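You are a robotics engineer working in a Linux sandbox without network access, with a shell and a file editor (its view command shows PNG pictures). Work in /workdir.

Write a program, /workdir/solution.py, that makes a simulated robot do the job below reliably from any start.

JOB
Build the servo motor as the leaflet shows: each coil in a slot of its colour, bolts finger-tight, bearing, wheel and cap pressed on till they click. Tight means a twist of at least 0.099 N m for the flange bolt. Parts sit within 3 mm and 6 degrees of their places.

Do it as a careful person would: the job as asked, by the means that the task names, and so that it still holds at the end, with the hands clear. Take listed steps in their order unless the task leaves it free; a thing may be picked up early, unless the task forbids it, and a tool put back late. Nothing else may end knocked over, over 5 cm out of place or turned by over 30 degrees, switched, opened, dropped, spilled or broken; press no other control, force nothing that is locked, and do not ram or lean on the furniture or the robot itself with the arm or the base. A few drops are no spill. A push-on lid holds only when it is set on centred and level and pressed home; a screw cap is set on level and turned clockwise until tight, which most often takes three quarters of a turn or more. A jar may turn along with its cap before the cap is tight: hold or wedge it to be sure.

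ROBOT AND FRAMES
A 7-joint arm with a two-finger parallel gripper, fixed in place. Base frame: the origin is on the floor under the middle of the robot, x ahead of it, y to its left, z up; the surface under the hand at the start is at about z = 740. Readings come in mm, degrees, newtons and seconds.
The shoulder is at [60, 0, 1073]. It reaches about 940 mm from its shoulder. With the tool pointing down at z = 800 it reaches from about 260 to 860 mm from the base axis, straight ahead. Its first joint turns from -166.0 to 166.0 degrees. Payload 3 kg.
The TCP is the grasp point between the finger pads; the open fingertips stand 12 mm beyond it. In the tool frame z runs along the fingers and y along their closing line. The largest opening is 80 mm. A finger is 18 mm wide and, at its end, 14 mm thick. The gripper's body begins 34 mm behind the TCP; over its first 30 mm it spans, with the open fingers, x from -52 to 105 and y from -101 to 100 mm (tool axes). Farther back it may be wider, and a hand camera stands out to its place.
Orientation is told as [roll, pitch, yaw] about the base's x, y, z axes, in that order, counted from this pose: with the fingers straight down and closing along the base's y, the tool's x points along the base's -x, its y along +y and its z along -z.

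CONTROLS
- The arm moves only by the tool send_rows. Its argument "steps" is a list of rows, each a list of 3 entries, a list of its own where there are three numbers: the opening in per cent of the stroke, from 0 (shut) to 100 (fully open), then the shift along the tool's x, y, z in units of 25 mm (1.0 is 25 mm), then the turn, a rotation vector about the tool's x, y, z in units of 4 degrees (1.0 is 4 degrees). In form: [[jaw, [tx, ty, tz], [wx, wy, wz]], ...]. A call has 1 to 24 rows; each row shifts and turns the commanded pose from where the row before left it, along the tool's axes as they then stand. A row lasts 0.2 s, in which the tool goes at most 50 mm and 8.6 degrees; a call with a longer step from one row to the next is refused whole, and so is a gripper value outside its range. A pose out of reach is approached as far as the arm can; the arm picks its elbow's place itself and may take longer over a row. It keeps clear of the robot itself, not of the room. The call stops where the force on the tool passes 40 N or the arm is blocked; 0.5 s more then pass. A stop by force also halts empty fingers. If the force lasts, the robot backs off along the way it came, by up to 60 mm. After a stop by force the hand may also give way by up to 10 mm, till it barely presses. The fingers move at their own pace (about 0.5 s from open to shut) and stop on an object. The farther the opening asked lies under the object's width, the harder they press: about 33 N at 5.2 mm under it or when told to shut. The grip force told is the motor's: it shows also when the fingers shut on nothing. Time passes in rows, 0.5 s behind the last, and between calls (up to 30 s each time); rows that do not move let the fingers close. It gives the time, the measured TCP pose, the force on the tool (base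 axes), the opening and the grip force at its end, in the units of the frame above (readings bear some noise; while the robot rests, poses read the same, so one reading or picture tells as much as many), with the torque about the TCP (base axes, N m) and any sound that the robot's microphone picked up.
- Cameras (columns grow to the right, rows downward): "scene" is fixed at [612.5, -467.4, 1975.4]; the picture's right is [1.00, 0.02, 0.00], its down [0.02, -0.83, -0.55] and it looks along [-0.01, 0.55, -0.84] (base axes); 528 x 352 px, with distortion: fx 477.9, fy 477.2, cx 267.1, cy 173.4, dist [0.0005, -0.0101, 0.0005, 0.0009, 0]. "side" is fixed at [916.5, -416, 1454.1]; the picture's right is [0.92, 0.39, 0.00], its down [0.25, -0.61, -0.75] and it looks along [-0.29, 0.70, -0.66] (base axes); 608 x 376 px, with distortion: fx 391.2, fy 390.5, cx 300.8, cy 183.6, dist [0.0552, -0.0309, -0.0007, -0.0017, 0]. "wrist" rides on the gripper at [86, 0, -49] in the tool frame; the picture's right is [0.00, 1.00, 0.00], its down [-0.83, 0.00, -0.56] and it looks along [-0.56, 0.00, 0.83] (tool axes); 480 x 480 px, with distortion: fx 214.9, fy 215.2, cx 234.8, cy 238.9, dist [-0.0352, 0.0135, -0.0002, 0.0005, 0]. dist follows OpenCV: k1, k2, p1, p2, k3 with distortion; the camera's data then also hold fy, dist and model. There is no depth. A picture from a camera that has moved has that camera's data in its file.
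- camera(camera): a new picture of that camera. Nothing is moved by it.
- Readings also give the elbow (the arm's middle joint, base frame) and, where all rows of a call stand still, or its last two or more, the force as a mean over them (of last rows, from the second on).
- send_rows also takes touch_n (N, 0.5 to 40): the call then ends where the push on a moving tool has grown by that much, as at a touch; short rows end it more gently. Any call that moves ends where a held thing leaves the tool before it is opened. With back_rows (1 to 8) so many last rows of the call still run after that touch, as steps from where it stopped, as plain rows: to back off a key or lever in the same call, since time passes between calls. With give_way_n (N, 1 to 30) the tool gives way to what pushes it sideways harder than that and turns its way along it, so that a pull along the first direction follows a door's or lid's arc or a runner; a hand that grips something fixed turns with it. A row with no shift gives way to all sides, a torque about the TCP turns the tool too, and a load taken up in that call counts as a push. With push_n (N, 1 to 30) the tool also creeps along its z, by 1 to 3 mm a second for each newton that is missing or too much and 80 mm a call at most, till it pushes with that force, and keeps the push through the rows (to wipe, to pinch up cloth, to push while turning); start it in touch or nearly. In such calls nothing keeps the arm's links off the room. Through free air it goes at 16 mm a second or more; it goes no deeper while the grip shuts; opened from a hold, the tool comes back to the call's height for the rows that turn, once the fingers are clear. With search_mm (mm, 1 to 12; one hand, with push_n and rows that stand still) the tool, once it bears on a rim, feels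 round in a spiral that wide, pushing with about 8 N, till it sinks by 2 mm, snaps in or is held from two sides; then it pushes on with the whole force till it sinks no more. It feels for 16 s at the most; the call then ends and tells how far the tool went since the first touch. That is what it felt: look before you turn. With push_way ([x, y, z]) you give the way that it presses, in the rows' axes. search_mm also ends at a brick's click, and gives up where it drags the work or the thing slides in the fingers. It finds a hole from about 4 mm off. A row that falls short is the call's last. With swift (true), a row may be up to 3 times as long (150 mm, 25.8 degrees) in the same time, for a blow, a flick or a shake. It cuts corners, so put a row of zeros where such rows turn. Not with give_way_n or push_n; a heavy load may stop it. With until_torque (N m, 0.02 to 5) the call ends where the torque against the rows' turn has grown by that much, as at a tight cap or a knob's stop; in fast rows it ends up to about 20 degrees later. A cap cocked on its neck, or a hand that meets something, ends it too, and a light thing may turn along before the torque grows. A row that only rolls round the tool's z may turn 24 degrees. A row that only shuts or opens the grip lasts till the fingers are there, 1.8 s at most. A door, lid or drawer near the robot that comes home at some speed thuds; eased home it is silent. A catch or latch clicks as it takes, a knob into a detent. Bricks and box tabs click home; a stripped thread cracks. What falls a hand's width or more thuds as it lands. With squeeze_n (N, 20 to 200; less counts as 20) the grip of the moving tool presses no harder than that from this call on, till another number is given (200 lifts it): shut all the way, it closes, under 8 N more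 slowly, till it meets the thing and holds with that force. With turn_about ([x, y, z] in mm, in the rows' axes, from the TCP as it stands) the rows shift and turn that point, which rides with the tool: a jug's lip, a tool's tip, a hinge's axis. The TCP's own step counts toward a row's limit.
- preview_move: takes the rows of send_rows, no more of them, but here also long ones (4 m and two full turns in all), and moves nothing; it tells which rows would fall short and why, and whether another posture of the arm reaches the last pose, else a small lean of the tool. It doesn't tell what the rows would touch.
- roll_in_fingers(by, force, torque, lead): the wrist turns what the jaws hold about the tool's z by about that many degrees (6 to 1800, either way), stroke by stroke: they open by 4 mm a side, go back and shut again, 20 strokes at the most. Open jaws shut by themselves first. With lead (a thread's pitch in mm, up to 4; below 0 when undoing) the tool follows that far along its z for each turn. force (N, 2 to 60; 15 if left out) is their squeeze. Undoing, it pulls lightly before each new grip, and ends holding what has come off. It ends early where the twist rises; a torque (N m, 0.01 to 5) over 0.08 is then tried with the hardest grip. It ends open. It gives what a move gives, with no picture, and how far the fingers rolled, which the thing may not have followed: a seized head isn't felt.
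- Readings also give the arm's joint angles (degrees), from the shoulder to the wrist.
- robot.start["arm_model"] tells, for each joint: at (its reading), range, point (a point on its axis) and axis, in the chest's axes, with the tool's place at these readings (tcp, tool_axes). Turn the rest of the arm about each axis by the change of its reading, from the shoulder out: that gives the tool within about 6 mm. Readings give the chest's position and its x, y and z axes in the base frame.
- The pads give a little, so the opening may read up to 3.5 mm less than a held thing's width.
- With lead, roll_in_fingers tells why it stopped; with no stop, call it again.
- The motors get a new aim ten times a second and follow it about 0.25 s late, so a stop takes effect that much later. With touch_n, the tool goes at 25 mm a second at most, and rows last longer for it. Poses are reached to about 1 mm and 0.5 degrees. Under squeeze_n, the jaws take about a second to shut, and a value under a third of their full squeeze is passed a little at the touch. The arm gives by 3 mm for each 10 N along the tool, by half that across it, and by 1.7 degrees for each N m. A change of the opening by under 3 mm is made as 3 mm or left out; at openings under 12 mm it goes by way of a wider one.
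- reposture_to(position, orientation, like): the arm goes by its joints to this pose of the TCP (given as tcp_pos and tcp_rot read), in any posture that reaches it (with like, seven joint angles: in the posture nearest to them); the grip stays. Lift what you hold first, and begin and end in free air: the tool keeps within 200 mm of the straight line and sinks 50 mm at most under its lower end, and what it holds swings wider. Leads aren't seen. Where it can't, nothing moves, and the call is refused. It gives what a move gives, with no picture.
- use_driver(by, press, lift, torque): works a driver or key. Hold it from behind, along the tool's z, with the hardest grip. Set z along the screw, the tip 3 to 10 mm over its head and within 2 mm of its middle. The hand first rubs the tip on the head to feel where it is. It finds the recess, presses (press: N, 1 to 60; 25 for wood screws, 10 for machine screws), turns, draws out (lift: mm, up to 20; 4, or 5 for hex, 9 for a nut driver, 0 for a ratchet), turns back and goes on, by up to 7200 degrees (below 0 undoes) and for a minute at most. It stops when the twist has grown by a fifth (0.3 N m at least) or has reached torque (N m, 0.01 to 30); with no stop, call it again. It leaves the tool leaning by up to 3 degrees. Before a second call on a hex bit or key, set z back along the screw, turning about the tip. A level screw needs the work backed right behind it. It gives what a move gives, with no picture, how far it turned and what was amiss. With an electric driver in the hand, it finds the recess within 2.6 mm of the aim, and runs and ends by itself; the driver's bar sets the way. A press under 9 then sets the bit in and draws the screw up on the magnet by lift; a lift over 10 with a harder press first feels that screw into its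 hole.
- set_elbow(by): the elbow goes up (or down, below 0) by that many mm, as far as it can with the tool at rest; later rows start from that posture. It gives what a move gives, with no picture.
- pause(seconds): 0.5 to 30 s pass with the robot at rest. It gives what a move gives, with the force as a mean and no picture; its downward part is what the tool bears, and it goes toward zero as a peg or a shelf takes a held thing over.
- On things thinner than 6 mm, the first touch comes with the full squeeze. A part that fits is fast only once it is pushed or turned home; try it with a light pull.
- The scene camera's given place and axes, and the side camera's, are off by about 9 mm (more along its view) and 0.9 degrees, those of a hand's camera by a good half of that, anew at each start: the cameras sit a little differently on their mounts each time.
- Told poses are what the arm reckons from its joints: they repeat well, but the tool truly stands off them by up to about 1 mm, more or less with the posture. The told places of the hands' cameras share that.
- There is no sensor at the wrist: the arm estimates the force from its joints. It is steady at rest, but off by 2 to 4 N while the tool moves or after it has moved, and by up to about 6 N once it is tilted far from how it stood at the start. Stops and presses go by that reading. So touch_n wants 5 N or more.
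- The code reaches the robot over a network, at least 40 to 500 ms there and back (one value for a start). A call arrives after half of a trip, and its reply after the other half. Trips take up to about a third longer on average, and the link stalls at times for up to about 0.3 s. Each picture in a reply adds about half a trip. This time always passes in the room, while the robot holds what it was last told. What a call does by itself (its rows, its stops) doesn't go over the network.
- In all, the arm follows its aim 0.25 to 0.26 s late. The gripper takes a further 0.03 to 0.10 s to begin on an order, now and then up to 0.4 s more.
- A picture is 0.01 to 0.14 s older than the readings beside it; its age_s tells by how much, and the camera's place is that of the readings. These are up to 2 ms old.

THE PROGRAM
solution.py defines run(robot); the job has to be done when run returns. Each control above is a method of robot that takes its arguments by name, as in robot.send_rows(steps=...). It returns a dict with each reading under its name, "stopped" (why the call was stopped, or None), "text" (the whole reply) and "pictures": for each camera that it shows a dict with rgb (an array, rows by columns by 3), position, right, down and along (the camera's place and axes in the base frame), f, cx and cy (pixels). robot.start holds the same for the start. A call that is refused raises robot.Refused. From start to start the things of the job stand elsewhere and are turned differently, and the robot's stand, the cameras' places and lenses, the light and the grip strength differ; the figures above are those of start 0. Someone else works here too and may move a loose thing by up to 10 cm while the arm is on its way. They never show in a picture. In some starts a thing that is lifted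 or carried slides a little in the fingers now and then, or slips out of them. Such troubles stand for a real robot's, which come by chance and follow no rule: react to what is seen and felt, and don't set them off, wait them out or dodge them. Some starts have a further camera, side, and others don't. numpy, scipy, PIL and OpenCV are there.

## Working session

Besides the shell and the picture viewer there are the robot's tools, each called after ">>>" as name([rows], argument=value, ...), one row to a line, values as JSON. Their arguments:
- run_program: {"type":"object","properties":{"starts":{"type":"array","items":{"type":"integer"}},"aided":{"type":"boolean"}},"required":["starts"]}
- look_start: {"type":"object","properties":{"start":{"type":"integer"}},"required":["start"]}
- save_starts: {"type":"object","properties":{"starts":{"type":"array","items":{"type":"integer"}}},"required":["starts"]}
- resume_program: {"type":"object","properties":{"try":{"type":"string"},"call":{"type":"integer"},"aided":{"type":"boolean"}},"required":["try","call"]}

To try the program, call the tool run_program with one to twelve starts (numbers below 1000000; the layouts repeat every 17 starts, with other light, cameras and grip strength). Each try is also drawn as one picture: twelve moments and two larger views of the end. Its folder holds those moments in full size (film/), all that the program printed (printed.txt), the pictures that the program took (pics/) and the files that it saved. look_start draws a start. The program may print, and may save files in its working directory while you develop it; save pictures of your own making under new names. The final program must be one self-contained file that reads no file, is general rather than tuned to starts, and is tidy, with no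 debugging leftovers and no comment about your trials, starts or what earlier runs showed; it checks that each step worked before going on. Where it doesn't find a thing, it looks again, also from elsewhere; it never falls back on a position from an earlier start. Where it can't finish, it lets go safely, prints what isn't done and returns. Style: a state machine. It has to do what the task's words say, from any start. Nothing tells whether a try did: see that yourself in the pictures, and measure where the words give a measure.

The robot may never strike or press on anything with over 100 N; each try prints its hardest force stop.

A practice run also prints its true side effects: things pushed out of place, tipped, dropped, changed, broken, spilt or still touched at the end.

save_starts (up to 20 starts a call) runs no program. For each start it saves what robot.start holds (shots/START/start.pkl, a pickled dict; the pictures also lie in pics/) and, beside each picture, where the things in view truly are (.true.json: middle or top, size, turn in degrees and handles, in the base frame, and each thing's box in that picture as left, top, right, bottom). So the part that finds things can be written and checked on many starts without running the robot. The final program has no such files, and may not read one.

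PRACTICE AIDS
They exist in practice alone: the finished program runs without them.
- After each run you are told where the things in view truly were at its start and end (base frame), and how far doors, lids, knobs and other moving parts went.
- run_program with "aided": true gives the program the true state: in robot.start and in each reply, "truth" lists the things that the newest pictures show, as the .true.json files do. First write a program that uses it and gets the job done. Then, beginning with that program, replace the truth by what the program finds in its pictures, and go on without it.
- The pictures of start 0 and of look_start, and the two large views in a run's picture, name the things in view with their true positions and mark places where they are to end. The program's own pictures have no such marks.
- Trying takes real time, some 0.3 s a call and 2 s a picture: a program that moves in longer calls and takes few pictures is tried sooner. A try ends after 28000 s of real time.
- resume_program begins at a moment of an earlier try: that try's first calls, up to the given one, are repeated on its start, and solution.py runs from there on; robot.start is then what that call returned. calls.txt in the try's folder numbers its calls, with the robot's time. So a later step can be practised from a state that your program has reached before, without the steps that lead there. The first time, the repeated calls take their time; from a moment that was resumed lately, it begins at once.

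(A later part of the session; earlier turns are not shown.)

```bash
cd /workdir && sed -n 330,620p src/m_job.py
```

```text
                      and length(thing.middle - part.middle) < thing.model.radius + 100]
        if self.failures[part] % 3 == 0:
            return self.dismiss
        if wanted and neighbours and self.failures[part] > 1:
            self.part = min(neighbours, key=lambda it: length(it.middle - part.middle) + 99 * self.failures[it])
            return self.inspect
        return self.choose

    def rake(self):
        """Draws a part that is hemmed in into the open with the shut fingers."""
        arm, (stop, way) = self.arm, self.stroke
        arm.open_to(0)
        self.travel(self.beside(stop, stop.pose @ shift(0, 0, -STAND_OFF)))
        if arm.creep(stop.pose) or arm.is_at(stop.pose, 2.5):
            arm.follow(line(arm.pose, shift(way) @ stop.pose, 5.0), touch_n=14.0)
            arm.move(shift(-3 * unit(way)) @ arm.pose)
        arm.move(arm.pose @ shift(0, 0, -STAND_OFF), 15.0)
        return self.lose

    def approach(self):
        """Brings the open hand before the part, and makes sure that the part is still there."""
        part, pick, expected = self.part, self.plan.pick, self.part.pose
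        self.arm.jaw = max(pick.opening, 50) / 0.8
        self.travel(self.beside(pick, pick.pose @ shift(0, 0, -STAND_OFF)))
        view = self.arm.look()
        self.views.append(view)
        self.bench.confirm(part, self.views)
        score = rate(part, [view], self.others())
        if score is not None and score < 0.6 * PLAUSIBLE:
            return self.lose
        tool = aligned(part.model, part.pose, expected) @ inverse(expected) @ pick.pose
        move, spin = difference(pick.pose, tool)
        if max(length(move), length(spin) / 2) > 3:
            return self.prepare if len(self.views) < 5 else self.choose
        self.plan = self.plan._replace(pick=pick._replace(pose=tool))
        return self.grasp

    def grasp(self):
        """Closes in on the part, shuts the fingers on it and lifts it."""
        arm, part, pick, grip = self.arm, self.part, self.plan.pick, self.plan.grip
        arm.open_to(pick.opening)
        arm.clicked = self.seated = False
        self.planner.uses[round(grip.width)] += 1
        if any(arm.creep(pick.pose) or arm.is_at(pick.pose, 2.5) for _ in range(2)):
            arm.open_to(0)
        if abs(arm.opening - grip.width) > 4.7:
            self.misses[part.model] += 1
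            self.mishaps[f'{part.model.name} missed in grasp'] += 1
            empty = arm.opening < 2
            arm.open_to(pick.opening)
            arm.move(pick.pose @ shift(0, 0, -STAND_OFF), 15.0)
            return self.dismiss if empty else self.lose
        self.plan = self.plan._replace(grip=grip._replace(width=max(grip.width, arm.opening)))
        self.hold = squared(aligned(part.model, inverse(arm.pose) @ part.pose, inverse(grip.pose)), grip)
        self.watch_load()
        aside = self.planner.way_out(arm.pose, arm.opening, part, self.others())
        if aside.any():
            arm.creep(shift(aside + 4 * Z) @ arm.pose)
        arm.move(shift(60 * Z) @ arm.pose, 15.0)
        self.watch_load()
        return self.carry if self.measure_in_hand(arm.look()) > 0.6 * PLAUSIBLE else self.put_back

    def aim(self):
        """Chooses the best goal for the part as it now sits in the fingers, and tells whether there is one."""
        grip = self.plan.grip._replace(pose=inverse(self.hold))
        goal, place = self.planner.places(grip, *self.target[:2], self.others(), self.arm.joints)
        if np.isfinite(place.cost):
            self.plan = self.plan._replace(goal=goal, place=place)
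        return np.isfinite(place.cost)

    def above(self, height):
        """The tool's pose that holds the part so much higher than where it is to be lowered from."""
        rise = self.target.entry - self.plan.goal[2, 3] if self.target.entry else 12
        return shift((height + rise) * Z) @ self.plan.place.pose

    def carry(self):
        """Takes the part to just over its goal, and checks there how it sits in the fingers."""
        for looks in range(4):
            if not self.aim() and self.target.home:
                return self.put_back
            if looks and self.arm.is_at(self.above(22), 5):
                break
            self.travel(self.beside(self.plan.place, self.above(22)))
            view = self.arm.look()
            self.measure_in_hand(view)
            self.sight = self.sighting(view)
        return self.insert

    def sighting(self, view):
        """How far from where it was reckoned the hand's camera now sees that which takes the part."""
        guide = self.bench.the(GUIDES.get(self.part.model, HOUSING))
        if not self.target.home or guide is None:
            return np.zeros(3)
        seen = Thing(guide.model, guide.pose)
        fit(seen, [view], self.bench.things(guide), (0.5, 0.5, 0.3, 0.01, 0.01, 0.1))
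        return (seen.middle - guide.middle) * [1, 1, 0]

    def put_back(self):
        """Finds a place to put the part down, as it cannot go on with this grip; if need be, the one it came from."""
        self.failures[self.part] += 1
        for self.target in self.resting_places():
            if self.aim():
                return self.carry
        origin = self.plan.pick._replace(opening=self.plan.grip.width + 6)
        self.plan = self.plan._replace(goal=origin.pose @ self.hold, place=origin)
        self.target = Target(self.plan.goal[None], 0, None, 0, False)
        return self.carry

    def insert(self):
        """Lowers the part by feel, and presses it home."""
        arm, target, model = self.arm, self.target, self.part.model
        entry, place = shift(self.sight) @ self.above(0), shift(self.sight) @ self.plan.place.pose
        if target.home and model in (BEARING, REAR):
            tip = carry(self.bench.the(ROTOR).pose, ROTOR.height * Z[None])[0]
            entry = shift((tip - self.plan.goal[:3, 3]) * [1, 1, 0]) @ entry
        arm.move(shift(6 * Z) @ entry, 15.0)
        arm.move(entry)
        rest, tries = arm.force, self.failures[self.part]
        clicks, within = target.home and self.steps[0].clicks, 4.0 if model is BOLT else 2.0

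        def short():
            self.watch_load()
            return arm.pose[2, 3] - place[2, 3]

        arm.creep(shift((-2.5 if target.push else -8) * Z) @ place, 7.0)
        if clicks:
            arm.press(target.push, (3, 5)[tries % 2] if short() > 4 and (tries or model is WHEEL) else None)
        for search in (None, 3, 5):
            if target.push and not clicks and short() > within - 0.6:
                arm.press(target.push, search)
        self.seated = (short() < within and length((arm.pose - place)[:2, 3]) < 7) or (clicks and arm.clicked)
        arm.unload(rest)
        if self.seated or not target.push:
            return self.release
        self.failures[self.part] += 1
        arm.move(shift((entry[2, 3] + 22 - arm.pose[2, 3]) * Z) @ arm.pose, 12.0)
        self.watch_load()
        return self.carry if self.failures[self.part] % 4 and target.home else self.put_back

    def release(self):
        """Lets go of the part and draws back."""
        arm = self.arm
        self.watch_load()
        arm.open_to(self.plan.place.opening)
        self.hold = None
        if self.part.model is BOLT:
            arm.open_to(24)
        arm.move(arm.pose @ shift(0, 0, -25), 10.0)
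        arm.jaw = max(arm.jaw, 70.0)
        arm.move(arm.pose @ shift(0, 0, 25 - STAND_OFF))
        return self.check if self.target.home else self.choose

    def check(self):
        """Makes sure that the part sits in its place: it is seen there, or it was felt there and is nowhere else."""
        part, others, clicks = self.part, self.others(), self.steps[0].clicks
        seat = min(self.seats(), key=lambda seat: length(seat[:3, 3] - part.pose[:3, 3]))
        seat, self.views = aligned(part.model, seat, part.pose), [self.arm.look()]
        part.pose = seat
        for more in (part.model in (ROTOR, BEARING, REAR, BOLT) or not self.seated, 2):
            self.views += self.look_at_thing(part, more, [view.eye for view in self.views])
            part.pose, doubt = seat, (1, 1, 1, 1.5, 1.5, 1.5)
            grope(part, self.views, others, doubt)
            fit(part, self.views, others, doubt, prior=aligned(part.model, seat, part.pose))
            move, spin = difference(aligned(part.model, seat, part.pose), part.pose)
            part.score = rate(part, self.views, others) or 0
            seen = part.score > 1.3 * PLAUSIBLE and length(move) < 4 and length(spin) < 6
            if seen:
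                break
        if not seen or part.model not in (ROTOR, REAR):
            part.pose = seat
        if not seen and not (clicks and self.arm.clicked):
            self.bench.loose.remove(part)
            self.bench.fitted.append(part)
            try:
                self.look_for(part.model, part.middle)
            finally:
                self.bench.fitted.remove(part)
            if not self.seated or not self.missing(part.model):
                return self.choose
            self.bench.loose.append(part)
        return self.push_home if clicks and not self.arm.clicked else self.accept

    def push_home(self):
        """Presses with the fingertips on a part that has not clicked while it was held."""
        arm, part = self.arm, self.part
        grip = Grip(shift(0, 0, part.model.height + FINGERTIP) @ DOWN, 14, 0, True)
        _, stop = self.planner.places(grip, part.pose @ turns_of(part.model), 0, self.others(), arm.joints)
        arm.jaw = 15 / 0.8
        self.travel(self.beside(stop, shift(40 * Z) @ stop.pose))
        arm.creep(shift(-3 * Z) @ stop.pose)
        arm.press(30)
        if not arm.clicked:
            arm.move(shift(-2 * Z) @ arm.pose)
        home = arm.clicked or abs(arm.pose[2, 3] - stop.pose[2, 3]) < 2
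        arm.move(shift(55 * Z) @ arm.pose, 15.0)
        return self.accept if home else self.choose

    def accept(self):
        """Ticks off the step."""
        bench, part = self.bench, self.part
        bench.loose.remove(part)
        bench.fitted.append(part)
        if part.model in (BEARING, REAR):
            bench.the(ROTOR).pose = self.straightened(bench.the(ROTOR), self.views)
        self.loose_bolts += [part] * (part.model is BOLT)
        self.steps.pop(0)
        self.attempts = self.misses[part.model] = 0
        self.planner.uses.clear()
        return self.choose

    def straightened(self, rotor, views):
        """The pose of the rotor once something has been pressed onto it."""
        seen = Thing(ROTOR, rotor.pose)
        grope(seen, views, self.bench.things(rotor), (1, 1, 0.3, 1, 1, 0.1))
        fit(seen, views, self.bench.things(rotor), (1, 1, 0.3, 1, 1, 0.1))
        return seen.pose

    def tighten(self):
        """Turns a bolt in with the fingers till it is down and tight."""
        arm, bolt = self.arm, self.loose_bolts[0]
        goals = shift(bolt.pose[:3, 3]) @ turns_of(BOLT)
        _, stop = self.planner.places(HEAD_GRIP, goals, 0, self.bench.things(bolt), arm.joints)
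        arm.jaw = 26 / 0.8
        self.travel(self.beside(stop, shift(40 * Z) @ stop.pose))
        arm.creep(stop.pose)
        arm.open_to(0)
        there, tight, rolled = abs(arm.opening - HEAD_GRIP.width) < 5, False, 0.0
        thread = bolt.pose[2, 3] - TABLE - BOLT_HOME
        for torque in BOLT_TORQUES * int(there):
            rolled += arm.roll(1800, torque, BOLT_LEAD)
            depth = min(rolled / 360 * BOLT_LEAD, thread)
            tight = 'twist' in arm.stopped and (depth > thread - 3 or torque < BOLT_TORQUES[0])
            if tight:
                break
            arm.creep(pose(arm.pose[:3, :3], stop.pose[:3, 3] - depth * Z))
        arm.open_to(26)
        arm.move(shift(45 * Z) @ arm.pose, 15.0)
        self.loose_bolts.pop(0)
        if not there:
            self.bench.fitted.remove(bolt)
            self.steps.insert(0, next(step for step in STEPS if step.model is BOLT))
            return self.choose
        bolt.pose = shift(*bolt.pose[:2, 3], TABLE + BOLT_HOME)
        self.loose_bolts += [bolt] * (not tight)
        self.attempts = 0 if tight else self.attempts + 2
        return self.choose

    def recover(self):
        """Gets clear after a mishap. A part that is still held is put down, and any other is looked for again."""
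        arm, carried = self.arm, self.hold is not None
        held = carried and arm.opening > self.plan.grip.width - 5
        self.attempts += 1
        if held and self.is_spent():
            arm.creep(shift((TABLE - arm.pose[2, 3]) * Z) @ arm.pose)
            held = False
        if not held:
            self.hold = None
            arm.open_to(max(arm.opening + 12, 30))
        arm.move(shift(40 * Z) @ arm.pose, 15.0)
        if held:
            return self.put_back
        if not self.slots:
            return self.survey
        if carried and self.target.home and length((self.part.pose - self.plan.goal)[:2, 3]) < 12:
            return self.check
        if carried:
            back = (self.plan.pick.pose - self.part.pose)[:3, 3]
            self.part.pose = shift(min(length(back), 150) * unit(back)) @ self.part.pose
        return self.lose if self.part in self.bench.loose else self.choose

    def finish(self):
        """Takes the hand out of the way."""
        self.arm.move(shift(60 * Z) @ self.arm.pose)
        return self.report

    def report(self):
        """Tells what went wrong on the way, and what is left to do."""
        if self.mishaps:
            print('Mishaps: ' + ', '.join(f'{count} x {mishap}' for mishap, count in self.mishaps.items()))
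        left = [f'{count} x {model.name}' for model, count in self.wanted().items()]
        left += [f'tightening {len(self.loose_bolts)} x bolt'] * bool(self.loose_bolts)
        print('Not done: ' + ', '.join(left) if left else 'The motor is built.')


def run(robot):
    Job(robot).run()
```

```bash
cd /workdir && cat src/h_search.py pv.py cmpv.py src/d_models.py
```

```text
# ---------------------------------------------------------------------------------------------------------- searching

CELL, LEVEL, LEVELS, EDGE_WAYS = 2.0, 3.0, 37, 6


def edge_table():
    """How strong an edge in each direction is, from 0 to 255, for each packed strength and angle of the slopes."""
    strength, angle = grid(spread(0, 4, 4 / 256), spread(0, 360, 360 / 256)).T
    along = -np.cos(np.radians(np.arange(0, 360, 360 / EDGE_WAYS)[:, None] - angle))
    return np.uint8(255 * ramp(strength * np.sqrt(np.maximum(along, 0)), 0.1, 0.9))


CHANNELS = np.r_[COLOURS, edge_table()]


class Stack:
    """The views laid over each other on level planes above the bench.

    What truly lies on a plane shows sharp there. Each cell holds its shade and its slopes, packed.
    """

    def __init__(self, views, things, frame, sides):
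        self.frame = frame @ shift(-sides[0] / 2, -sides[1] / 2, 0)
        self.size = int(sides[0] / CELL), int(sides[1] / CELL)
        self.cells = np.zeros((LEVELS, self.size[1], self.size[0], 2), np.uint16)
        self.filled, self.sources = set(), []
        places = carry(self.frame, grid(spread(0, sides[0], 20), spread(0, sides[1], 20), [0]))
        for view in views:
            if view.covers(places).any():
                rays = view.rays(grid(np.arange(0, view.size[1], 2), np.arange(0, view.size[0], 2))[:, ::-1] + 0.5)
                reach = np.min([thing.cast(view.eye, rays) for thing in things] + [np.full(len(rays), 1e4)], 0)
                floor, weight = (cv2.resize(np.uint8(np.clip(values + 0.5, 0, 255)).reshape(view.size[1] // 2, -1),
                                            view.size, interpolation=cv2.INTER_NEAREST)
                                 for values in (view.eye[2] + reach * rays[:, 2] - TABLE,
                                                255 * np.maximum(-rays[:, 2], 0) ** 4))
                for thing in things:
                    for pixel in view.project(carry(thing.pose, visible_contours(thing, view, things)[0]))[0]:
                        cv2.circle(weight, pixel.round().astype(int), 2, 0, -1)
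                self.sources.append((view, floor, weight * view.clear))

    def overlay(self, origin):
        """The mean of the views on the level plane through a point, and where any of them shows it."""
        total = np.zeros((*self.size[::-1], 4), np.float32)
        for view, floor, weight in self.sources:
            if view.eye[2] > origin[2] + 20:
                warp = view.lens @ view.camera[:3, :3].T @ np.c_[CELL * self.frame[:3, :2], origin - view.eye]
                shown = cv2.multiply(cv2.cvtColor(view.rgb, cv2.COLOR_RGB2RGBA),
                                     cv2.merge([weight * (floor < int(origin[2] - TABLE + 3))] * 4),
                                     scale=(300 / max(view.eye[2] - TABLE, 100) / 255) ** 2, dtype=cv2.CV_32F)
                total += cv2.warpPerspective(shown, warp, self.size, flags=cv2.INTER_LINEAR | cv2.WARP_INVERSE_MAP)
        return total[..., :3] * (255 / (total[..., 3:] + 1e-6)), np.uint8(total[..., 3] > 0.01)

    def level(self, k):
        if k not in self.filled:
            self.filled.add(k)
            mean, known = self.overlay(self.frame[:3, 3] + k * LEVEL * Z)
            square, angle = cv2.cartToPolar(*cv2.split(cv2.GaussianBlur(slopes(mean, 0.5), (0, 0), 0.6)))
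            edges = np.uint16(np.minimum(64 * np.sqrt(square), 255)) << 8 | np.uint16(angle * 40.74)
            self.cells[k] = cv2.merge([shades(mean) * known, edges * cv2.erode(known, np.ones((5, 5), np.uint8))])
        return self.cells[k]

    def shows(self, colour, *levels):
        """How much of a colour shows over each cell, at the most, on any of the levels."""
        return np.max([COLOURS[colour][self.level(k)[..., 0]] for k in levels], 0)

    def places(self, mask):
        return carry(self.frame, CELL * np.argwhere(mask)[:, ::-1] @ np.eye(2, 3))

    def share(self, colour, points):
        """How much of a colour shows at points on the bench."""
        cells = sample(self.level(0), carry(inverse(self.frame), points)[:, :2] / CELL)
        return COLOURS[colour, cells[:, 0]].mean() / 255

    def search(self, model, ups, seeds):
        """Yields the likeliest poses of a model that rests on one of the seeds with one of its 'ups' pointing up."""
        poses, steps, channels = templates(model, ups)
        seeds = carry(inverse(self.frame), seeds)
        for k in np.unique(np.add.outer(np.unique(steps[..., 2]), (0, 1, 2, 3))):
            self.level(int(k))
        strides, flat = 2 * np.cumprod((1, *self.size), dtype=np.int32), self.cells.reshape(-1)
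        offsets, starts = steps @ strides + (channels > MAT), in_cells(seeds) @ strides

        def total(ways, spots, count):
            codes = (np.int32(channel[ways]) << 16 | flat.take(offset[ways] + starts[spots], mode='clip')
                     for channel, offset in zip(channels.T[:count], offsets.T))
            return sum(CHANNELS.take(code).astype(np.int32) for code in codes)

        def leading(sums, keep):
            return np.argpartition(sums, -keep)[-keep:].copy() if len(sums) > keep else np.arange(len(sums))

        first = [leading(total(way, slice(None), 12), 200000 // len(poses)) for way in range(len(poses))]
        ways, spots = np.repeat(np.arange(len(poses)), len(first[0])), np.concatenate(first)
        kept = leading(total(ways, spots, 36), 20000)
        ways, spots = ways[kept], spots[kept]
        sums, out = total(ways, spots, None), []
        while len(out) < 100 and sums.any():
            i = sums.argmax()
            out.append(Thing(model, self.frame @ shift(seeds[spots[i]]) @ poses[ways[i]]))
            facing = poses[:, :3, 2 if model.period == 0 else 0:3]
            alike = (facing * facing[ways[i]]).sum(1).min(1) > 0.85
            rivals = sum(length(thing.middle - out[-1].middle) < 0.6 * model.radius for thing in out)
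            sums[(length(seeds[spots] - seeds[spots[i]]) < 0.5 * model.radius) & (alike[ways] | (rivals >= 5))] = 0
            yield Thing(model, out[-1].pose)


def in_cells(points):
    return np.round(points / [CELL, CELL, LEVEL]).astype(np.int16)


def upright(up):
    """The least turn that brings a direction to point up."""
    axis = np.cross(up, Z)
    return turn(unit(axis) if length(axis) > 1e-6 else X, angle_between(np.array(up, float), Z))


def resting(model, up):
    """The pose of a model that rests on the ground over the origin with one of its directions pointing up."""
    lean = upright(np.array(up, float))
    return shift(-(lean[:3, :3] @ model.middle) * [1, 1, 0] - Z * carry(lean, model.shell)[:, 2].min()) @ lean


@functools.lru_cache(maxsize=None)
def templates(model, ups):
    """Resting poses of a model over the origin, with the cells that show from above and the channel that each wants."""
    random, out = np.random.default_rng(0), []
    for up in ups:
        thing = Thing(model, resting(model, up))
        eye, axes = 2000 * Z, thing.pose[:3, :3]

        def showing(points):
            return (thing.cast(eye, unit(points - eye)) > length(points - eye)) & (points[:, 2] < (LEVELS - 4) * LEVEL)

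        edges, ways, outs = model.contours(carry(inverse(thing.pose), eye[None])[0])
        edges, ways, faces = carry(thing.pose, edges), ways @ axes.T, carry(thing.pose, model.points)
        sharp = random.choice(np.flatnonzero(showing(edges + 0.3 * outs @ axes.T) & (abs(ways[:, 2]) < 0.8)), 64)
        plain = random.choice(np.flatnonzero(showing(faces + 0.5 * Z) & (model.normals @ axes[2] > 0.3)), 36)
        beside = np.concatenate([edges[sharp] + side * unit(np.cross(ways[sharp], Z)) for side in (-5, 5)])
        beside = random.choice(beside[np.isinf(thing.cast(eye, unit(beside - eye)))], 24)
        points, order = np.r_[edges[sharp], faces[plain], beside], random.permutation(124)
        period = model.period if abs(up[2]) == 1 else 360
        for yaw in spread(0, period, min(18, np.degrees(4.5 / model.radius))):
            channels = MAT + 1 + np.round((bearing_of(ways[sharp]) + yaw) / 180 * EDGE_WAYS).astype(int) % EDGE_WAYS
            out.append(((turn(Z, yaw) @ thing.pose)[None], in_cells(carry(turn(Z, yaw), points))[None, order],
                        np.uint8(np.r_[channels, model.colours[plain], [MAT] * 24])[None, order]))
    return joined(out)
"views of a pure-lib run, with the bench rebuilt from its survey"
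from od import *
import glob
class Pure:
    def __init__(s,name,n=15):
        s.F=sorted(glob.glob(f'/workdir/runs/{name}/pics/*_wrist.png'),key=lambda f:int(os.path.basename(f).split('_')[0]))[1:];s.mount=CAMERA_MOUNT
        s.calls=[l.split() for l in open(f'/workdir/runs/{name}/calls.txt')];s.cams=[(int(c[0]),float(c[1])) for c in s.calls if c[3]=='camera']
        V=[s.view(i) for i in range(n)];cal=Calibration(V);B=s.B=Bench(np.array([60,0,TABLE]));B.find_fixtures(V);H=s.H=B.the(HOUSING);C=best_views(H,V,[],5)
        grope(H,C,[],(4,4,2,.01,.01,3),rounds=7);fit(H,C,[],(4,4,2,.01,.01,3));cal.anchor(H,C,[]);s.mount=cal.mount
    def view(s,i,w=80):
        f=s.F[i];p=json.load(open(f[:-3]+'json'));p['rgb']=cv2.imread(f)[:,:,::-1];c=pose(np.c_[p['right'],p['down'],p['along']],p['position']);U,_,W=np.linalg.svd(c[:3,:3]);c[:3,:3]=U@W
        v=View(p,c@inverse(CAMERA_MOUNT),w);v.mount(s.mount);return v
"redo the survey of recorded runs with lib.py (or LIB) and compare with what the run found"
import sys,os,pickle,time
os.environ['OMP_NUM_THREADS']=os.environ['OPENBLAS_NUM_THREADS']='1'
exec(open(os.environ.get('LIB','/workdir/lib.py')).read());cv2.setNumThreads(1)
np.set_printoptions(suppress=True,linewidth=200,precision=0)
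for name in sys.argv[1:]:
    D=pickle.load(open(f'/workdir/runs/{name}/log.pkl','rb'));S=D['states'];k=next(i for i,s in enumerate(S) if s['name']=='choose');V=[];C=[]
    for p in D['pics']:
        if p['state'] in (k-2,k-1):
            v=View(dict(p,rgb=cv2.imdecode(p['rgb'],1)),p['tool'],p['w']);v.mount(S[k]['mount']);V.append(v);C+=[v]*(p['state']==k-1)
    J=Job.__new__(Job);J.start=D['start'];del D
    B=J.bench=Bench(np.array([60,0,TABLE]));arc=J.arc();B.find_fixtures(V);H=B.the(HOUSING);H.pose=S[k]['fixed'][0][1]
    slots=read_slots(H,C,B.things(H));B.take_stock(V,Counter(s.model for s in STEPS))
    M={m.name:m for m in [HOUSING,LEAFLET,TRAY,RACK,POST,STAND,REAR,CAP,RING,ROTOR,BEARING,WHEEL,BOLT,*COILS.values()]}
    old=[Thing(M[m],p,c) for m,p,c in S[k]['fixed']+S[k]['loose']];new=B.things()
    same=lambda a,b:a.model is b.model and length(a.middle-b.middle)<6 and angle_between(a.pose[:3,2],b.pose[:3,2])<15
    f=lambda A,B:[f'{t.model.name}{t.middle}t{t.tilt:.0f}s{t.score:.2f}' for t in A if not any(same(t,u) for u in B)]
    print(name,arc,J.arc(),len(old),len(new),'slots',slots==S[k]['slots'],'OLD',*f(old,new),'NEW',*f(new,old),flush=True)


# --------------------------------------------------------------------------------------------------------- the things

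LUG_RADIUS = 65.7
LUG_PLACES = LUG_RADIUS * heading(np.arange(45, 360, 90))


def coil_model(colour):
    pieces = [wedge(-7.5, 4, 8, 12.3, 3, 53, COPPER), wedge(4, 10.5, 13.2, 15.5, 45, 61, colour)]
    pieces += [wedge(-10.5, -7.5, 8.3, 9.1, *span) for span in ((0, 10, colour), (10, 45, MIRROR), (45, 56, colour))]
    pieces += [wedge(4, 10.5, 13.2, 15.5, *span) for span in ((0, 10, colour), (10, 45, MIRROR))]
    return Model(COLOUR_NAMES[colour] + ' coil', pieces, 360, 2.0)


COILS = {colour: coil_model(colour) for colour in COLOUR_NAMES}
RING = Model('busbar ring', [Round(40.5, 0, 13.5, LOOSE, 27)], 0, 3.0, weight=0.68)
ROTOR = Model('rotor', [Round(6, 0, 46, GREY), Round(15.8, 33.5, 43, GREY), Round(25, 46, 81, GREY),
                        Round(8, 81, 108, GREY), Round(6, 108, 127, GREY), Round(4, 127, 141, GREY)],
              0, 2.5, shiny=True)
BEARING = Model('bearing', [Round(15.8, 0, 9.5, GREY, 13), Round(13, 0, 9.4, DARK, 9, rims=''),
                            Round(9, 0, 9.5, GREY, 6.2)], 0, 1.8, shiny=True)
REAR = Model('rear housing', [Round(56.3, 0, 37, GREY, rims='t'), Round(62, 0, 30, GREY, 50, rims=''),
                              Round(22, 37, 52, GREY, 6.5)]
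             + [Round(9, 0, 37, GREY, 4.5, at) for at in LUG_PLACES], 90, 3.0)
BOLT = Model('bolt', [Round(3.7, 0, 22, LOOSE), Round(3.7, 22, 47, LOOSE), Round(7.8, 47, 49, LOOSE),
                      Round(6.8, 49, 57, LOOSE)], 0, 1.5)
WHEEL = Model('wheel', [Round(13.9, 0, 8.8, LOOSE, 3.9)], 0, 1.8, weight=0.68)
CAP = Model('cap', [Round(25.9, 0, 32.5, RED), Round(24.3, 32.5, 34.5, RED, rims='t')], 0, 3.0, weight=0.75)

HOUSING = Model('housing', [block(-90, 90, -90, 90, 0, 9, GREY), block(-70, 70, -70, 70, 39, 49, GREY),
                            Round(53.5, 49, 95, GREY, 51, rims='t'), Round(58, 49, 91, GREY, 53, rims=''),
                            Round(62.3, 49, 83, GREY, 57, rims=''), Round(25.5, 49, 60, GREY, 16.5, rims='t'),
                            Round(16.5, 39, 49.5, GREY, 7, rims='t')]
                + [Round(9, 49, 91, GREY, 3.6, at, 't') for at in LUG_PLACES]
                + [Round(7, 9, 54, GREY, at=at, rims='') for at in grid([-60, 60], [-60, 60])]
                + [Round(7, 9, 15, GREY, at=at, rims='t') for at in grid([-80, 80], [-80, 80])], 90, 4.0)
MOTOR = Model('finished motor', [Round(75, 49, 148, GREY), Round(10, 148, 160, GREY)], 0, 8.0)
TRAY = Model('tray', [block(-107, 107, -99.5, 99.5, 0, 3.5, GREY, 'b')]
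             + [block(*wall, 0, 11.5, GREY, 't') for wall in ((-107, 107, -99.5, -97), (-107, 107, 97, 99.5),
                                                            (-107, -104.5, -99, 99), (104.5, 107, -99, 99))], 180, 5.0)
RACK = Model('rack', [block(-92, 92, -16, 16, 0, 3, CREAM)], 180, 4.0)
POST = Model('rack post', [Round(11, 0, 29.5, CREAM, 4.2, rims='t')], 0, 2.5)
STAND = Model('rotor stand', [block(-34, 34, -34, 34, 0, 3, CREAM), Round(22, 3, 39, CREAM, 6.75, rims='t')], 90, 3.0)
LEAFLET = Model('leaflet', [Prism([(0, 5), (1, 5), (156, 275), (155, 275)], 0, 420, CREAM),
                            Prism([(1, 0), (200, 0), (158, 273)], 0, 420, MIRROR, rims='')], 360, 7.0)
```

```bash
cd /workdir && cat ed.py | head -30 && cat src/j_grips.py && sed -n 1,140p src/k_plan.py
```

```text
def sub(f,*pairs):
    p='/workdir/src/'+f;s=open(p).read()
    for a,b in zip(pairs[::2],pairs[1::2]):
        assert a in s,(f,a);s=s.replace(a,b)
    open(p,'w').write(s)
def between(f,a,b,new):
    p='/workdir/src/'+f;s=open(p).read();i=s.index(a);j=s.index(b,i+1) if b else len(s)
    open(p,'w').write(s[:i]+new+s[j:])


# -------------------------------------------------------------------------------------------------- ways to hold things

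Grip = namedtuple('Grip', 'pose width cost final')
"""The tool's pose in a model's axes and the width between the pads. A final grip will do for fitting the part."""


def dip(tilt):
    """How far the fingers of a tilted tool reach below its grasp point."""
    return FINGERTIP * abs(np.cos(np.radians(tilt))) + 9 * abs(np.sin(np.radians(tilt)))


def pinch(frame, width, tilt, x, z, cost, final=False, flips=(0,)):
    """Grips that close along a frame's y. They come down its z, or from its x side by so much tilt."""
    return [Grip(frame @ shift(x, 0, z) @ turn(Y, tilt) @ DOWN @ turn(Z, flip), width, cost, final) for flip in flips]


def top_grips(width, level, frames=(np.eye(4),), limit=45, cost=0.0):
    """Grips from above whose fingertips end at a level."""
    return [grip for frame in frames for tilt in (0, 10, -10, 20, -20, 30, -30, 40, -40, 50, -50)
            for grip in pinch(frame, width, tilt, 0, level + dip(tilt), cost + (tilt / 15) ** 2, abs(tilt) <= limit)]


def side_grips(width, levels, tilts, beyond, frames=(np.eye(4),), cost=0.0, final=False):
    """Grips from the side whose fingertips reach so far beyond the frame's z axis."""
    return [grip for frame in frames for level in levels for tilt in tilts for i, depth in enumerate(beyond)
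            for grip in pinch(frame, width, tilt, dip(90 - tilt) - depth, level, cost + 2 * i, final, (0, 180))]


def coil_grips():
    """A coil is fitted by its flanges from above. One that lies is taken aslant, so that it can be stood up."""
    radial, across = [turn(Z, 90), turn(Z, -90)], [shift(6, 0, 0), shift(6, 0, 0) @ turn(Z, 180)]
    lengthwise = [shift(2, 0, 29) @ turn(X, side) @ turn(Y, spin) for side in (90, -90) for spin in (0, 180)]
    return (top_grips(21, 46, radial, limit=20) + top_grips(21, 49, radial, limit=0, cost=4)
            + side_grips(21, (48, 32), (44, 48, 61, 75, 90, 115, 145, 180), (6, 2, -1), radial, cost=8)
            + top_grips(30, 44, across, limit=-1, cost=16)
            + side_grips(30, (48, 36), (35, 46, 62, 90, 130), (8,), across, cost=18)
            + side_grips(61, (0,), (45, 60, 90, 120, 135), (6,), lengthwise, cost=22))


def bolt_grips():
    """Best is the shank held aslant, with the fingers just clear of the flange and of the bench."""
    lying = inverse(resting(BOLT, (1, 0, 0.08))) @ turn(Z, np.array([90, -90]))
    out = (side_grips(8, (34, 24), (75, 90, 110, 130), (4, 2.5, 1), cost=7)
           + side_grips(15, (54,), (35, 45, 65, 90, 115), (5, 3, 1), cost=14)
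           + side_grips(15, (54,), (65, 90, 115), (-1, -2.5), cost=30)
           + top_grips(57, 1.3, lying, limit=-1, cost=9))
    for tilt in (40, 47, 55, 63):
        sine, cosine = np.sin(np.radians(tilt)), np.cos(np.radians(tilt))
        for cost, depth in enumerate((5, 3.5, 2)):
            x = dip(90 - tilt) - depth
            level = 45.5 - (9 + (7 - x) * cosine) / sine
            out += pinch(np.eye(4), 8, tilt, x, level, 2 * cost + ((tilt - 47) / 12) ** 2, True, (0, 180))
    return out


@functools.lru_cache(maxsize=None)
def grips_for(model):
    if model in COILS.values():
        grips = coil_grips()
    else:
        grips = {RING: top_grips(13.5, 5, [shift(0, 33.75, 0), shift(0, -33.75, 0)], limit=30),
                 ROTOR: top_grips(12, 110) + side_grips(50, (62, 68), (45, 52, 60, 75, 90), (9,), cost=8)
                 + side_grips(50, (62, 55), (110, 130, 145), (9, 4), cost=12),
                 BEARING: top_grips(32, 2.5), WHEEL: top_grips(28, 2.5), BOLT: bolt_grips(),
                 REAR: top_grips(44, 40, turn(Z, np.arange(0, 90, 15))),
                 CAP: top_grips(52, 12) + side_grips(52, (27,), (35, 55), (14.5,), cost=9)
                 + side_grips(52, (8,), (125, 145), (14.5,), cost=9)
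                 + side_grips(52, (20,), (70, 90, 110, 180), (9,), cost=12)}[model]
    return [grip for grip in grips if model.distance(carry(grip.pose, PALM_POINTS)).min() > 3]


HEAD_GRIP = Grip(shift(0, 0, 62) @ DOWN, 14, 0, True)


def skews_for(model, final):
    """By how much the hand may lean across its pads and twist about the upright, for them to set the thing straight."""
    if model in COILS.values():
        return grid((0, 6, -6, 12, -12), (0,)) if final else grid((0, 9, -9, 17, -17), (0, 15, -15))
    if model is BOLT:
        return grid((0,), (0, 15, -15) + (() if final else (30, -30, 45, -45)))
    return np.zeros((1, 2))


# ----------------------------------------------------------------------------------------------------------- planning

STEEPEST = 64.0
STAND_OFF = 75.0
TRAVEL_GAP = 25.0
ROLLS = np.array([0, 9, -9, 18, -18])
BRINK = 90.0
STROKE_RANGES = np.array([(-20, 380), (40, 150), (-32, 32), (10, 45), (1.5, 14), (-20, 380), (0, 48)])
"""A raking stroke's direction and length, how far aside, behind and above the fingers begin, their yaw and tilt."""
Stop = namedtuple('Stop', 'pose joints opening cost')
"""A pose of the tool, a posture that reaches it, the opening that fits in there, and how awkward it is."""
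Plan = namedtuple('Plan', 'grip pick goal place cost')


def squared(hold, grip):
    """A thing's pose in the tool once the pads have centred it and laid it flat against them."""
    grasp = hold @ grip.pose
    lean = np.cross(grasp[:3, 1], Y)
    about = grasp[:3, 3]
    return shift(about * [1, 0, 1]) @ turn(unit(lean), angle_between(grasp[:3, 1], Y)) @ shift(-about) @ hold


class Planner:
    """Finds grips, viewpoints and ways for the arm that keep clear of the things on the bench."""

    def __init__(self, kinematics):
        self.kinematics, self.dead_ends, self.uses = kinematics, [], Counter()
        self.lots = np.random.default_rng(0)

    def link_gaps(self, joints, things):
        tools, points, axes = self.kinematics.forward(joints)
        forearm = points[:, 4:5] + FOREARM_BALLS[:, :2] @ axes[:, 4:6]
        balls = np.concatenate([carry(tools, WRIST_BALLS[:, :3]), forearm], 1)
        distances = np.minimum(gaps(balls, things, 110.0), balls[..., 2] - TABLE)
        return (distances - np.r_[WRIST_BALLS[:, 3], FOREARM_BALLS[:, 2]]).min(1)

    @staticmethod
    def crowding(poses, openings, things, spare):
        """How tight it is around the hand; endless where it has not even so much room to spare."""
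        fingers, out = carry(poses, finger_points(openings)), np.full(len(poses), np.inf)
        finger_gap = gaps(fingers, things, 12.0 + spare).min(1) - spare
        free = (finger_gap > 0.6) & (fingers[..., 2].min(1) > TABLE + 0.9 + spare)
        palm = carry(poses[free], PALM_POINTS)
        palm_gap = np.minimum(gaps(palm, things, 25.0 + spare), palm[..., 2] - TABLE).min(1) - spare
        out[free] = np.where(palm_gap > 3, 6 * np.exp(-finger_gap[free] / 2.5) + 12 * np.exp(-palm_gap / 6), np.inf)
        return out

    def appraise(self, poses, openings, things, spare=0.0, corridor=True):
        """How awkward poses of the tool are, with their ways in and out, and postures for them."""
        kinematics, openings = self.kinematics, np.broadcast_to(openings, len(poses))
        slant, joints = angle_between(poses[:, :3, 2], -Z), np.zeros((len(poses), 7))
        cost = np.where(slant < STEEPEST - 10 * min(spare, 0), (slant / 30) ** 2, np.inf)
        ways = [poses] + [poses @ shift(0, 0, -back) for back in (25, 55) * corridor]
        for i, way in enumerate(ways + [shift(30 * Z) @ poses] * corridor):
            left = np.flatnonzero(np.isfinite(cost))
            for some in np.array_split(left, len(left) // 200 + 1):
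                cost[some] += self.crowding(way[some], openings[some], things, spare) * (0.2 if i else 1)
        left = np.flatnonzero(np.isfinite(cost))
        if len(left):
            joints[left], reached = kinematics.solve(poses[left])
            slack, swivel = kinematics.slack(joints[left]), abs(joints[left, 2])
            for way in [poses @ shift(0, 0, -STAND_OFF), shift(60 * Z) @ poses] * corridor:
                raised, also = kinematics.solve(way[left], joints[left], settle=False, rounds=8)
                reached, slack = reached & also, np.minimum(slack, kinematics.slack(raised))
                swivel = np.maximum(swivel, abs(raised[:, 2]))
            room = np.minimum(self.link_gaps(joints[left], things) - spare, 40)
            strain = 6 * np.exp(-slack / 8) + 8 * np.exp(-np.maximum(room, 0) / 10) + kinematics.stretch(joints[left])
            strain += (swivel / 20) ** 2
            strain += sum(40 * ramp(abs(joints[left] - end).max(1), 35, 10) for end in self.dead_ends)
            cost[left] += np.where(reached & (slack > 4) & (room > 5) & np.isfinite(strain), strain, np.inf)
        return cost, joints

    def picks(self, thing, grips, things, skews):
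        """For each grip, the best way to come at a thing with it."""
        lying = thing.model.period == 0 and 8 < thing.tilt < 172
        turns = turn(Z, ROLLS[:1 if thing.model is BOLT else None]) if lying else turns_of(thing.model)
        tools = levelled(thing) @ turns[:, None] @ np.array([grip.pose for grip in grips])
        lean, twist = skews.T.reshape(2, -1, 1, 1, 1)
        tools = nudge(tools, 0, lean * unit(np.cross(tools[..., :3, 1], Z)) + twist * Z)
        tools, skew = tools.reshape(-1, len(grips), 4, 4), np.repeat(abs(skews).sum(1), len(turns))[:, None]
        widths = [grip.width for grip in grips] / np.cos(np.radians(skew)) + 18 * np.tan(np.radians(skew))
        best = [Stop(None, None, 0, np.inf)] * len(grips)
        for extra, play in ((0, 16), (1.5, 10), (4, 6)):
            extras = np.where(widths + play < 83, extra + 0.4 * skew, np.inf)
            tried, joints = extras < [stop.cost for stop in best], np.zeros((*widths.shape, 7))
            cost = np.where(tried, extras, np.inf)
            more, joints[tried] = self.appraise(tools[tried], (widths + play)[tried], things)
            cost[tried] += more
            for j, i in enumerate(cost.argmin(0)):
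                if cost[i, j] < best[j].cost:
                    best[j] = Stop(tools[i, j], joints[i, j], widths[i, j] + play, cost[i, j])
        return best

    def effort(self, thing, things):
        """How awkward it is to pick a thing up at all."""
        grips = grips_for(thing.model)
        picks = self.picks(thing, grips, things, skews_for(thing.model, False))
        return min(grip.cost + pick.cost for grip, pick in zip(grips, picks))

    def places(self, grip, goals, extras, things, near=None):
        """The best of the goals to bring a thing to that is held with a grip, and the way to stand there.

        Once the arm is under way, near a given posture, it makes do with a little less room.
        """
        opening = min(grip.width + 6, 80)
        cost, joints = self.appraise(goals @ grip.pose, opening, things, 0.0 if near is None else -0.8)
        cost += extras + (0 if near is None else length(joints - near) / 40)
        i = cost.argmin()
        return goals[i], Stop(goals[i] @ grip.pose, joints[i], opening, cost[i])

    def plan(self, thing, goals, extras, things, final):
        """The best way to take a thing to one of the goals, or None. Grips much used in this step come last."""
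        grips = [grip._replace(cost=grip.cost + 4 * max(self.uses[round(grip.width)] - 1, 0) * (not final))
                 for grip in grips_for(thing.model) if grip.final or not final]
        picks = self.picks(thing, grips, things, skews_for(thing.model, final))
        best = Plan(None, None, None, None, np.inf)
        for grip, pick in sorted(zip(grips, picks), key=lambda pair: pair[0].cost + pair[1].cost):
            if grip.cost + pick.cost < best.cost:
                goal, place = self.places(grip, goals, extras, things)
                if grip.cost + pick.cost + place.cost < best.cost:
                    best = Plan(grip, pick, goal, place, grip.cost + pick.cost + place.cost)
        return best if best.grip else None

    @staticmethod
    def way_out(tool, opening, thing, things):
        """How to draw a held thing sideways before it is lifted, so that it does not catch under anything."""
        ways = np.r_[np.zeros((1, 3)), 30 * heading(np.arange(0, 360, 20))]
        points = np.r_[carry(thing.pose, thing.model.shell[::4]), carry(tool, finger_points(opening)[::3]),
                       carry(tool, PALM_POINTS)]
        rises = spread(4, 60, 7)[:, None] * Z
        room = gaps(points + (ways[:, None] + rises)[:, :, None], things, 8.0).min((1, 2))
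        return ways[room.argmax() if room[0] < min(-1, room.max() - 2) else 0]

    def cramp(self, poses, things):
        """By how much the shut hand and its arm lack room and reach."""
        joints, reached = self.kinematics.solve(poses, rounds=20)
        palm = carry(poses, PALM_POINTS[::2])
        spare = [gaps(carry(poses, FINGER_POINTS), things, 2.0).min(1) - 1.5,
```

```bash
cd /workdir && cat src/z_dev.py && cat runs/024_start214/printed.txt | tail -20 && awk '$4=="camera"{n++; if(n>150 && n<200) printf "%d:%s ", n-1, $1}' runs/024_start214/calls.txt
```

```text
# ---- development logging
import pickle,time,traceback,resource
np.set_printoptions(suppress=True,linewidth=250,precision=1)
LOG=open('log.txt','w');DATA=dict(pics=[],states=[]);T0=time.time()
def log(*a): print(*a,file=LOG,flush=True)
class Spy:
    def __init__(s,r): s.r=r;s.start=r.start;s.Refused=r.Refused;s.t=0;s.n=0;s.job=None
    def __getattr__(s,name):
        def call(**k):
            s.n+=1
            try: d=getattr(s.r,name)(**k)
            except s.r.Refused as e: log('   REFUSED',name,e);raise
            s.t=d.get('time') or s.t;J=s.job
            if name=='camera':
                p=dict(d['pictures']['wrist']);p['rgb']=cv2.imencode('.png',np.ascontiguousarray(p['rgb']))[1];p.update(tool=J.arm.pose,w=J.arm.opening,state=len(DATA['states'])-1,truth=d.get('truth'),hold=J.hold)
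                DATA['pics'].append(p);e=''
                if J.part is not None and d.get('truth'):
                    c=[x for x in d['truth'] if J.part.model.name in x['name']];m=J.part.middle if J.hold is None else carry(J.arm.pose@J.hold,J.part.model.middle[None])[0]
                    if c: x=min(c,key=lambda x:length(m-x['centre']));e=f"true {x['centre']} yaw{x['yaw']} tilt{x['tilt']}"
                log('   pic',len(DATA['pics'])-1,e)
            else:
                extra=[l for l in d['text'].split('\n') if 'joints allow' not in l and not l.startswith(('time','tcp_','contact_f','moment','grip_w','grasp_f','joint a','elbow','chest','stops so','mean f'))]
                o={a:b for a,b in k.items() if a not in('steps','push_way','position','orientation','like')}
                log(f"   #{s.n} t{s.t:.0f} {name[:4]}{len(k.get('steps',[])) or ''}",o or '',np.array(d['tcp_pos']),'F',np.array(d['contact_force']),'w',d['grip_width'],*([np.array(d['joint angles']).astype(int)] if name[0]=='r' and name[1]=='e' or len(k.get('steps',[]))>12 else []),*([np.array(k['like']).astype(int)] if 'like' in k else []),' | '.join(extra)[:500 if name[:4]=='roll' else 200])
                if name[:4]=='roll' and not DATA.get('r'): DATA['r']=1;log('   keys',{a:b for a,b in d.items() if a not in('text','truth')})
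                if name[:4]=='roll' and 'fingers rolled' not in d: import re;log('   NOKEY');d['fingers rolled']=float(re.search('fingers rolled: ([-0-9.]+)',d['text'])[1])
            return d
        return call
def spy_state(name):
    f=getattr(Job,name)
    def g(s):
        p=s.part
        DATA['states'].append(dict(name=name,mount=s.arm.mount,slots=s.slots,steps=len(s.steps),hold=s.hold,part=p and (p.model.name,p.pose),**{k:[(t.model.name,t.pose,t.score) for t in getattr(s.bench,k)] for k in('fixed','loose','fitted')}))
        log(f'{name.upper()} [{len(DATA["states"])-1}]',*((p.model.name,p.middle,f'yaw{bearing_of(p.pose[:3,0]):.1f} tilt{p.tilt:.1f} s{p.score or 0:.2f}') if p else ()),f'real{time.time()-T0:.0f} cpu{time.process_time():.0f}')
        try: r=f(s)
        except Trouble: log('  TROUBLE',traceback.format_exc().strip().split('\n')[-4:-2]);raise
        except (ValueError,IndexError): log('  BUG',traceback.format_exc());print('BUG',traceback.format_exc()[-300:]);raise
        if name in('study','search'): log('  ',*(f'{t.model.name}{t.middle.round()}t{t.tilt:.0f}s{t.score:.2f}' for t in s.bench.loose+s.bench.fixed[:1]),s.slots[:3] if name=='study' else '')
        if name=='prepare' and s.plan: P=s.plan;log(f'   plan home={s.target.home} w{P.grip.width} grip{P.grip.cost:.1f} pick{P.pick.cost:.1f}/{angle_between(P.pick.pose[:3,2],-Z):.0f} open{P.pick.opening:.0f} place{P.place.cost:.1f}/{angle_between(P.place.pose[:3,2],-Z):.0f}',P.goal[:3,3])
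        if name=='carry' and r.__name__=='insert': log('   goal',s.plan.goal[:3,3],'sight',s.sight)
        if name=='check' and p: log('   checked',DATA.get('fit'),f'tilt{p.tilt:.1f} yaw{bearing_of(p.pose[:3,0]):.1f} s{p.score or 0:.2f}')
        return r
    g.__name__=name;setattr(Job,name,g)
for n in 'survey study choose search lose dismiss inspect prepare rake approach grasp carry put_back insert release check push_home accept tighten recover finish'.split(): spy_state(n)
def _m(s,view,f=Job.measure_in_hand):
    b=s.part.pose=s.arm.pose@s.hold;r=f(s,view);R=s.arm.pose[:3,:3];c=shift(s.part.model.middle);m,w=difference(b@c,s.part.pose@c)
    log('   inhand',m@R,w@R,f's{r:.2f}',s.part.middle,f'tilt{s.part.tilt:.1f}');return r
Job.measure_in_hand=_m
def _c(s,t,v,f=Bench.confirm):
    a=t.middle;r=f(s,t,v)
    if len(v)<4: log('   confirm',t.model.name,t.middle-a,f'tilt{t.tilt:.0f}',r and round(r,2))
    return r
Bench.confirm=_c
def _r(t,v,o,f=rate):
    DATA['fit']=(t.middle,round(float(t.tilt),1));return f(t,v,o)
rate=_r
import fcntl,ctypes,gc
def heavy(name):
    f=getattr(Bench,name)
    def g(s,*a,**k):
        while True:
            for i in range(2):
                h=open(f'/tmp/slot{i}','a')
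                try: fcntl.flock(h,fcntl.LOCK_EX|fcntl.LOCK_NB)
                except OSError: h.close();continue
                try: return f(s,*a,**k)
                finally: View.features.cache_clear();gc.collect();ctypes.CDLL('libc.so.6').malloc_trim(0);h.close()
            View.features.cache_clear();ctypes.CDLL('libc.so.6').malloc_trim(0);import select;select.select([],[],[],2)
    setattr(Bench,name,g)
heavy('take_stock');heavy('find_fixtures')
def skip(J):
    f=Job.finish
    def finish(s):
        if s.slots and s.attempts>PATIENCE and (s.steps or s.loose_bolts) and DATA.setdefault('skips',0)<2 and not (s.steps and s.steps[0].model in (ROTOR,REAR)):
            DATA['skips']+=1;log('SKIP');(s.loose_bolts if s.loose_bolts and not s.wanted()[BOLT] else s.steps).pop(0);s.attempts=0;return s.choose
        return f(s)
    Job.finish=finish
def run(robot):
    S=Spy(robot)
    if RESUME: D=pickle.load(open(f'/workdir/runs/{RESUME[0]}/log.pkl','rb'));S.start={**D['start'],**{k:v for k,v in robot.start.items() if k!='pictures'}}
    J=S.job=Job(S)
    if RESUME: restore(J,D,RESUME[1])
    DEV(J)
    try: J.run()
    except Exception: log(traceback.format_exc());print(traceback.format_exc()[-600:])
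    log('END t',S.t,'mem',resource.getrusage(0).ru_maxrss//1000,'cpu',time.process_time())
    DATA['start']=S.start;pickle.dump(DATA,open('log.pkl','wb'))
def restore(J,D,k):
    M={m.name:m for m in [HOUSING,LEAFLET,TRAY,RACK,POST,STAND,REAR,CAP,RING,ROTOR,BEARING,WHEEL,BOLT,*COILS.values()]};S=D['states'][k];V=[]
    for p in D['pics']:
        if p['state']==0: DATA['pics'].append(p);p=dict(p,rgb=cv2.imdecode(p['rgb'],1));V.append(View(p,p['tool'],p['w']));V[-1].mount(S['mount'])
    J.bench.trace_outline(V);J.arm.mount=S['mount'];J.slots=S['slots'];J.steps=J.steps[-S['steps']:];J.arm.jaw=min(100,J.arm.opening/.8);J.sweeps=1
    for n in('fixed','loose','fitted'): setattr(J.bench,n,[Thing(M[m],p,score=c) for m,p,c in S[n]])
    J.loose_bolts=[t for t in J.bench.fitted if t.model is BOLT and t.pose[2,3]>TABLE+88]
    DATA['states'].append(S);J.survey=J.choose
def only(J,n):
    f=Job.choose;left=len(J.steps)-n
    Job.choose=lambda s: f(s) if len(s.steps)>left else None
RESUME=None
def DEV(J): pass
Mishaps: 2 x blue coil dropped in grasp, 1 x 102.76279441628824 is not a number from 0 to 100 in approach, 1 x bolt dropped in carry, 1 x rear housing dropped in carry
Not done: 1 x rear housing, 4 x bolt, 1 x wheel, 1 x cap
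150:511 151:513 152:516 153:519 154:521 155:523 156:525 157:529 158:531 159:533 160:535 161:537 162:539 163:541 164:544 165:546 166:548 167:550 168:552 169:554 170:556 171:558 172:560 173:562 174:564 175:566 176:568 177:570 178:573 179:575 180:578 181:580 182:582 183:584 184:586 185:588 186:590 187:592 188:594 189:596 190:598 191:600 192:602 193:604 194:607 195:609 196:612 197:614 198:616 
```

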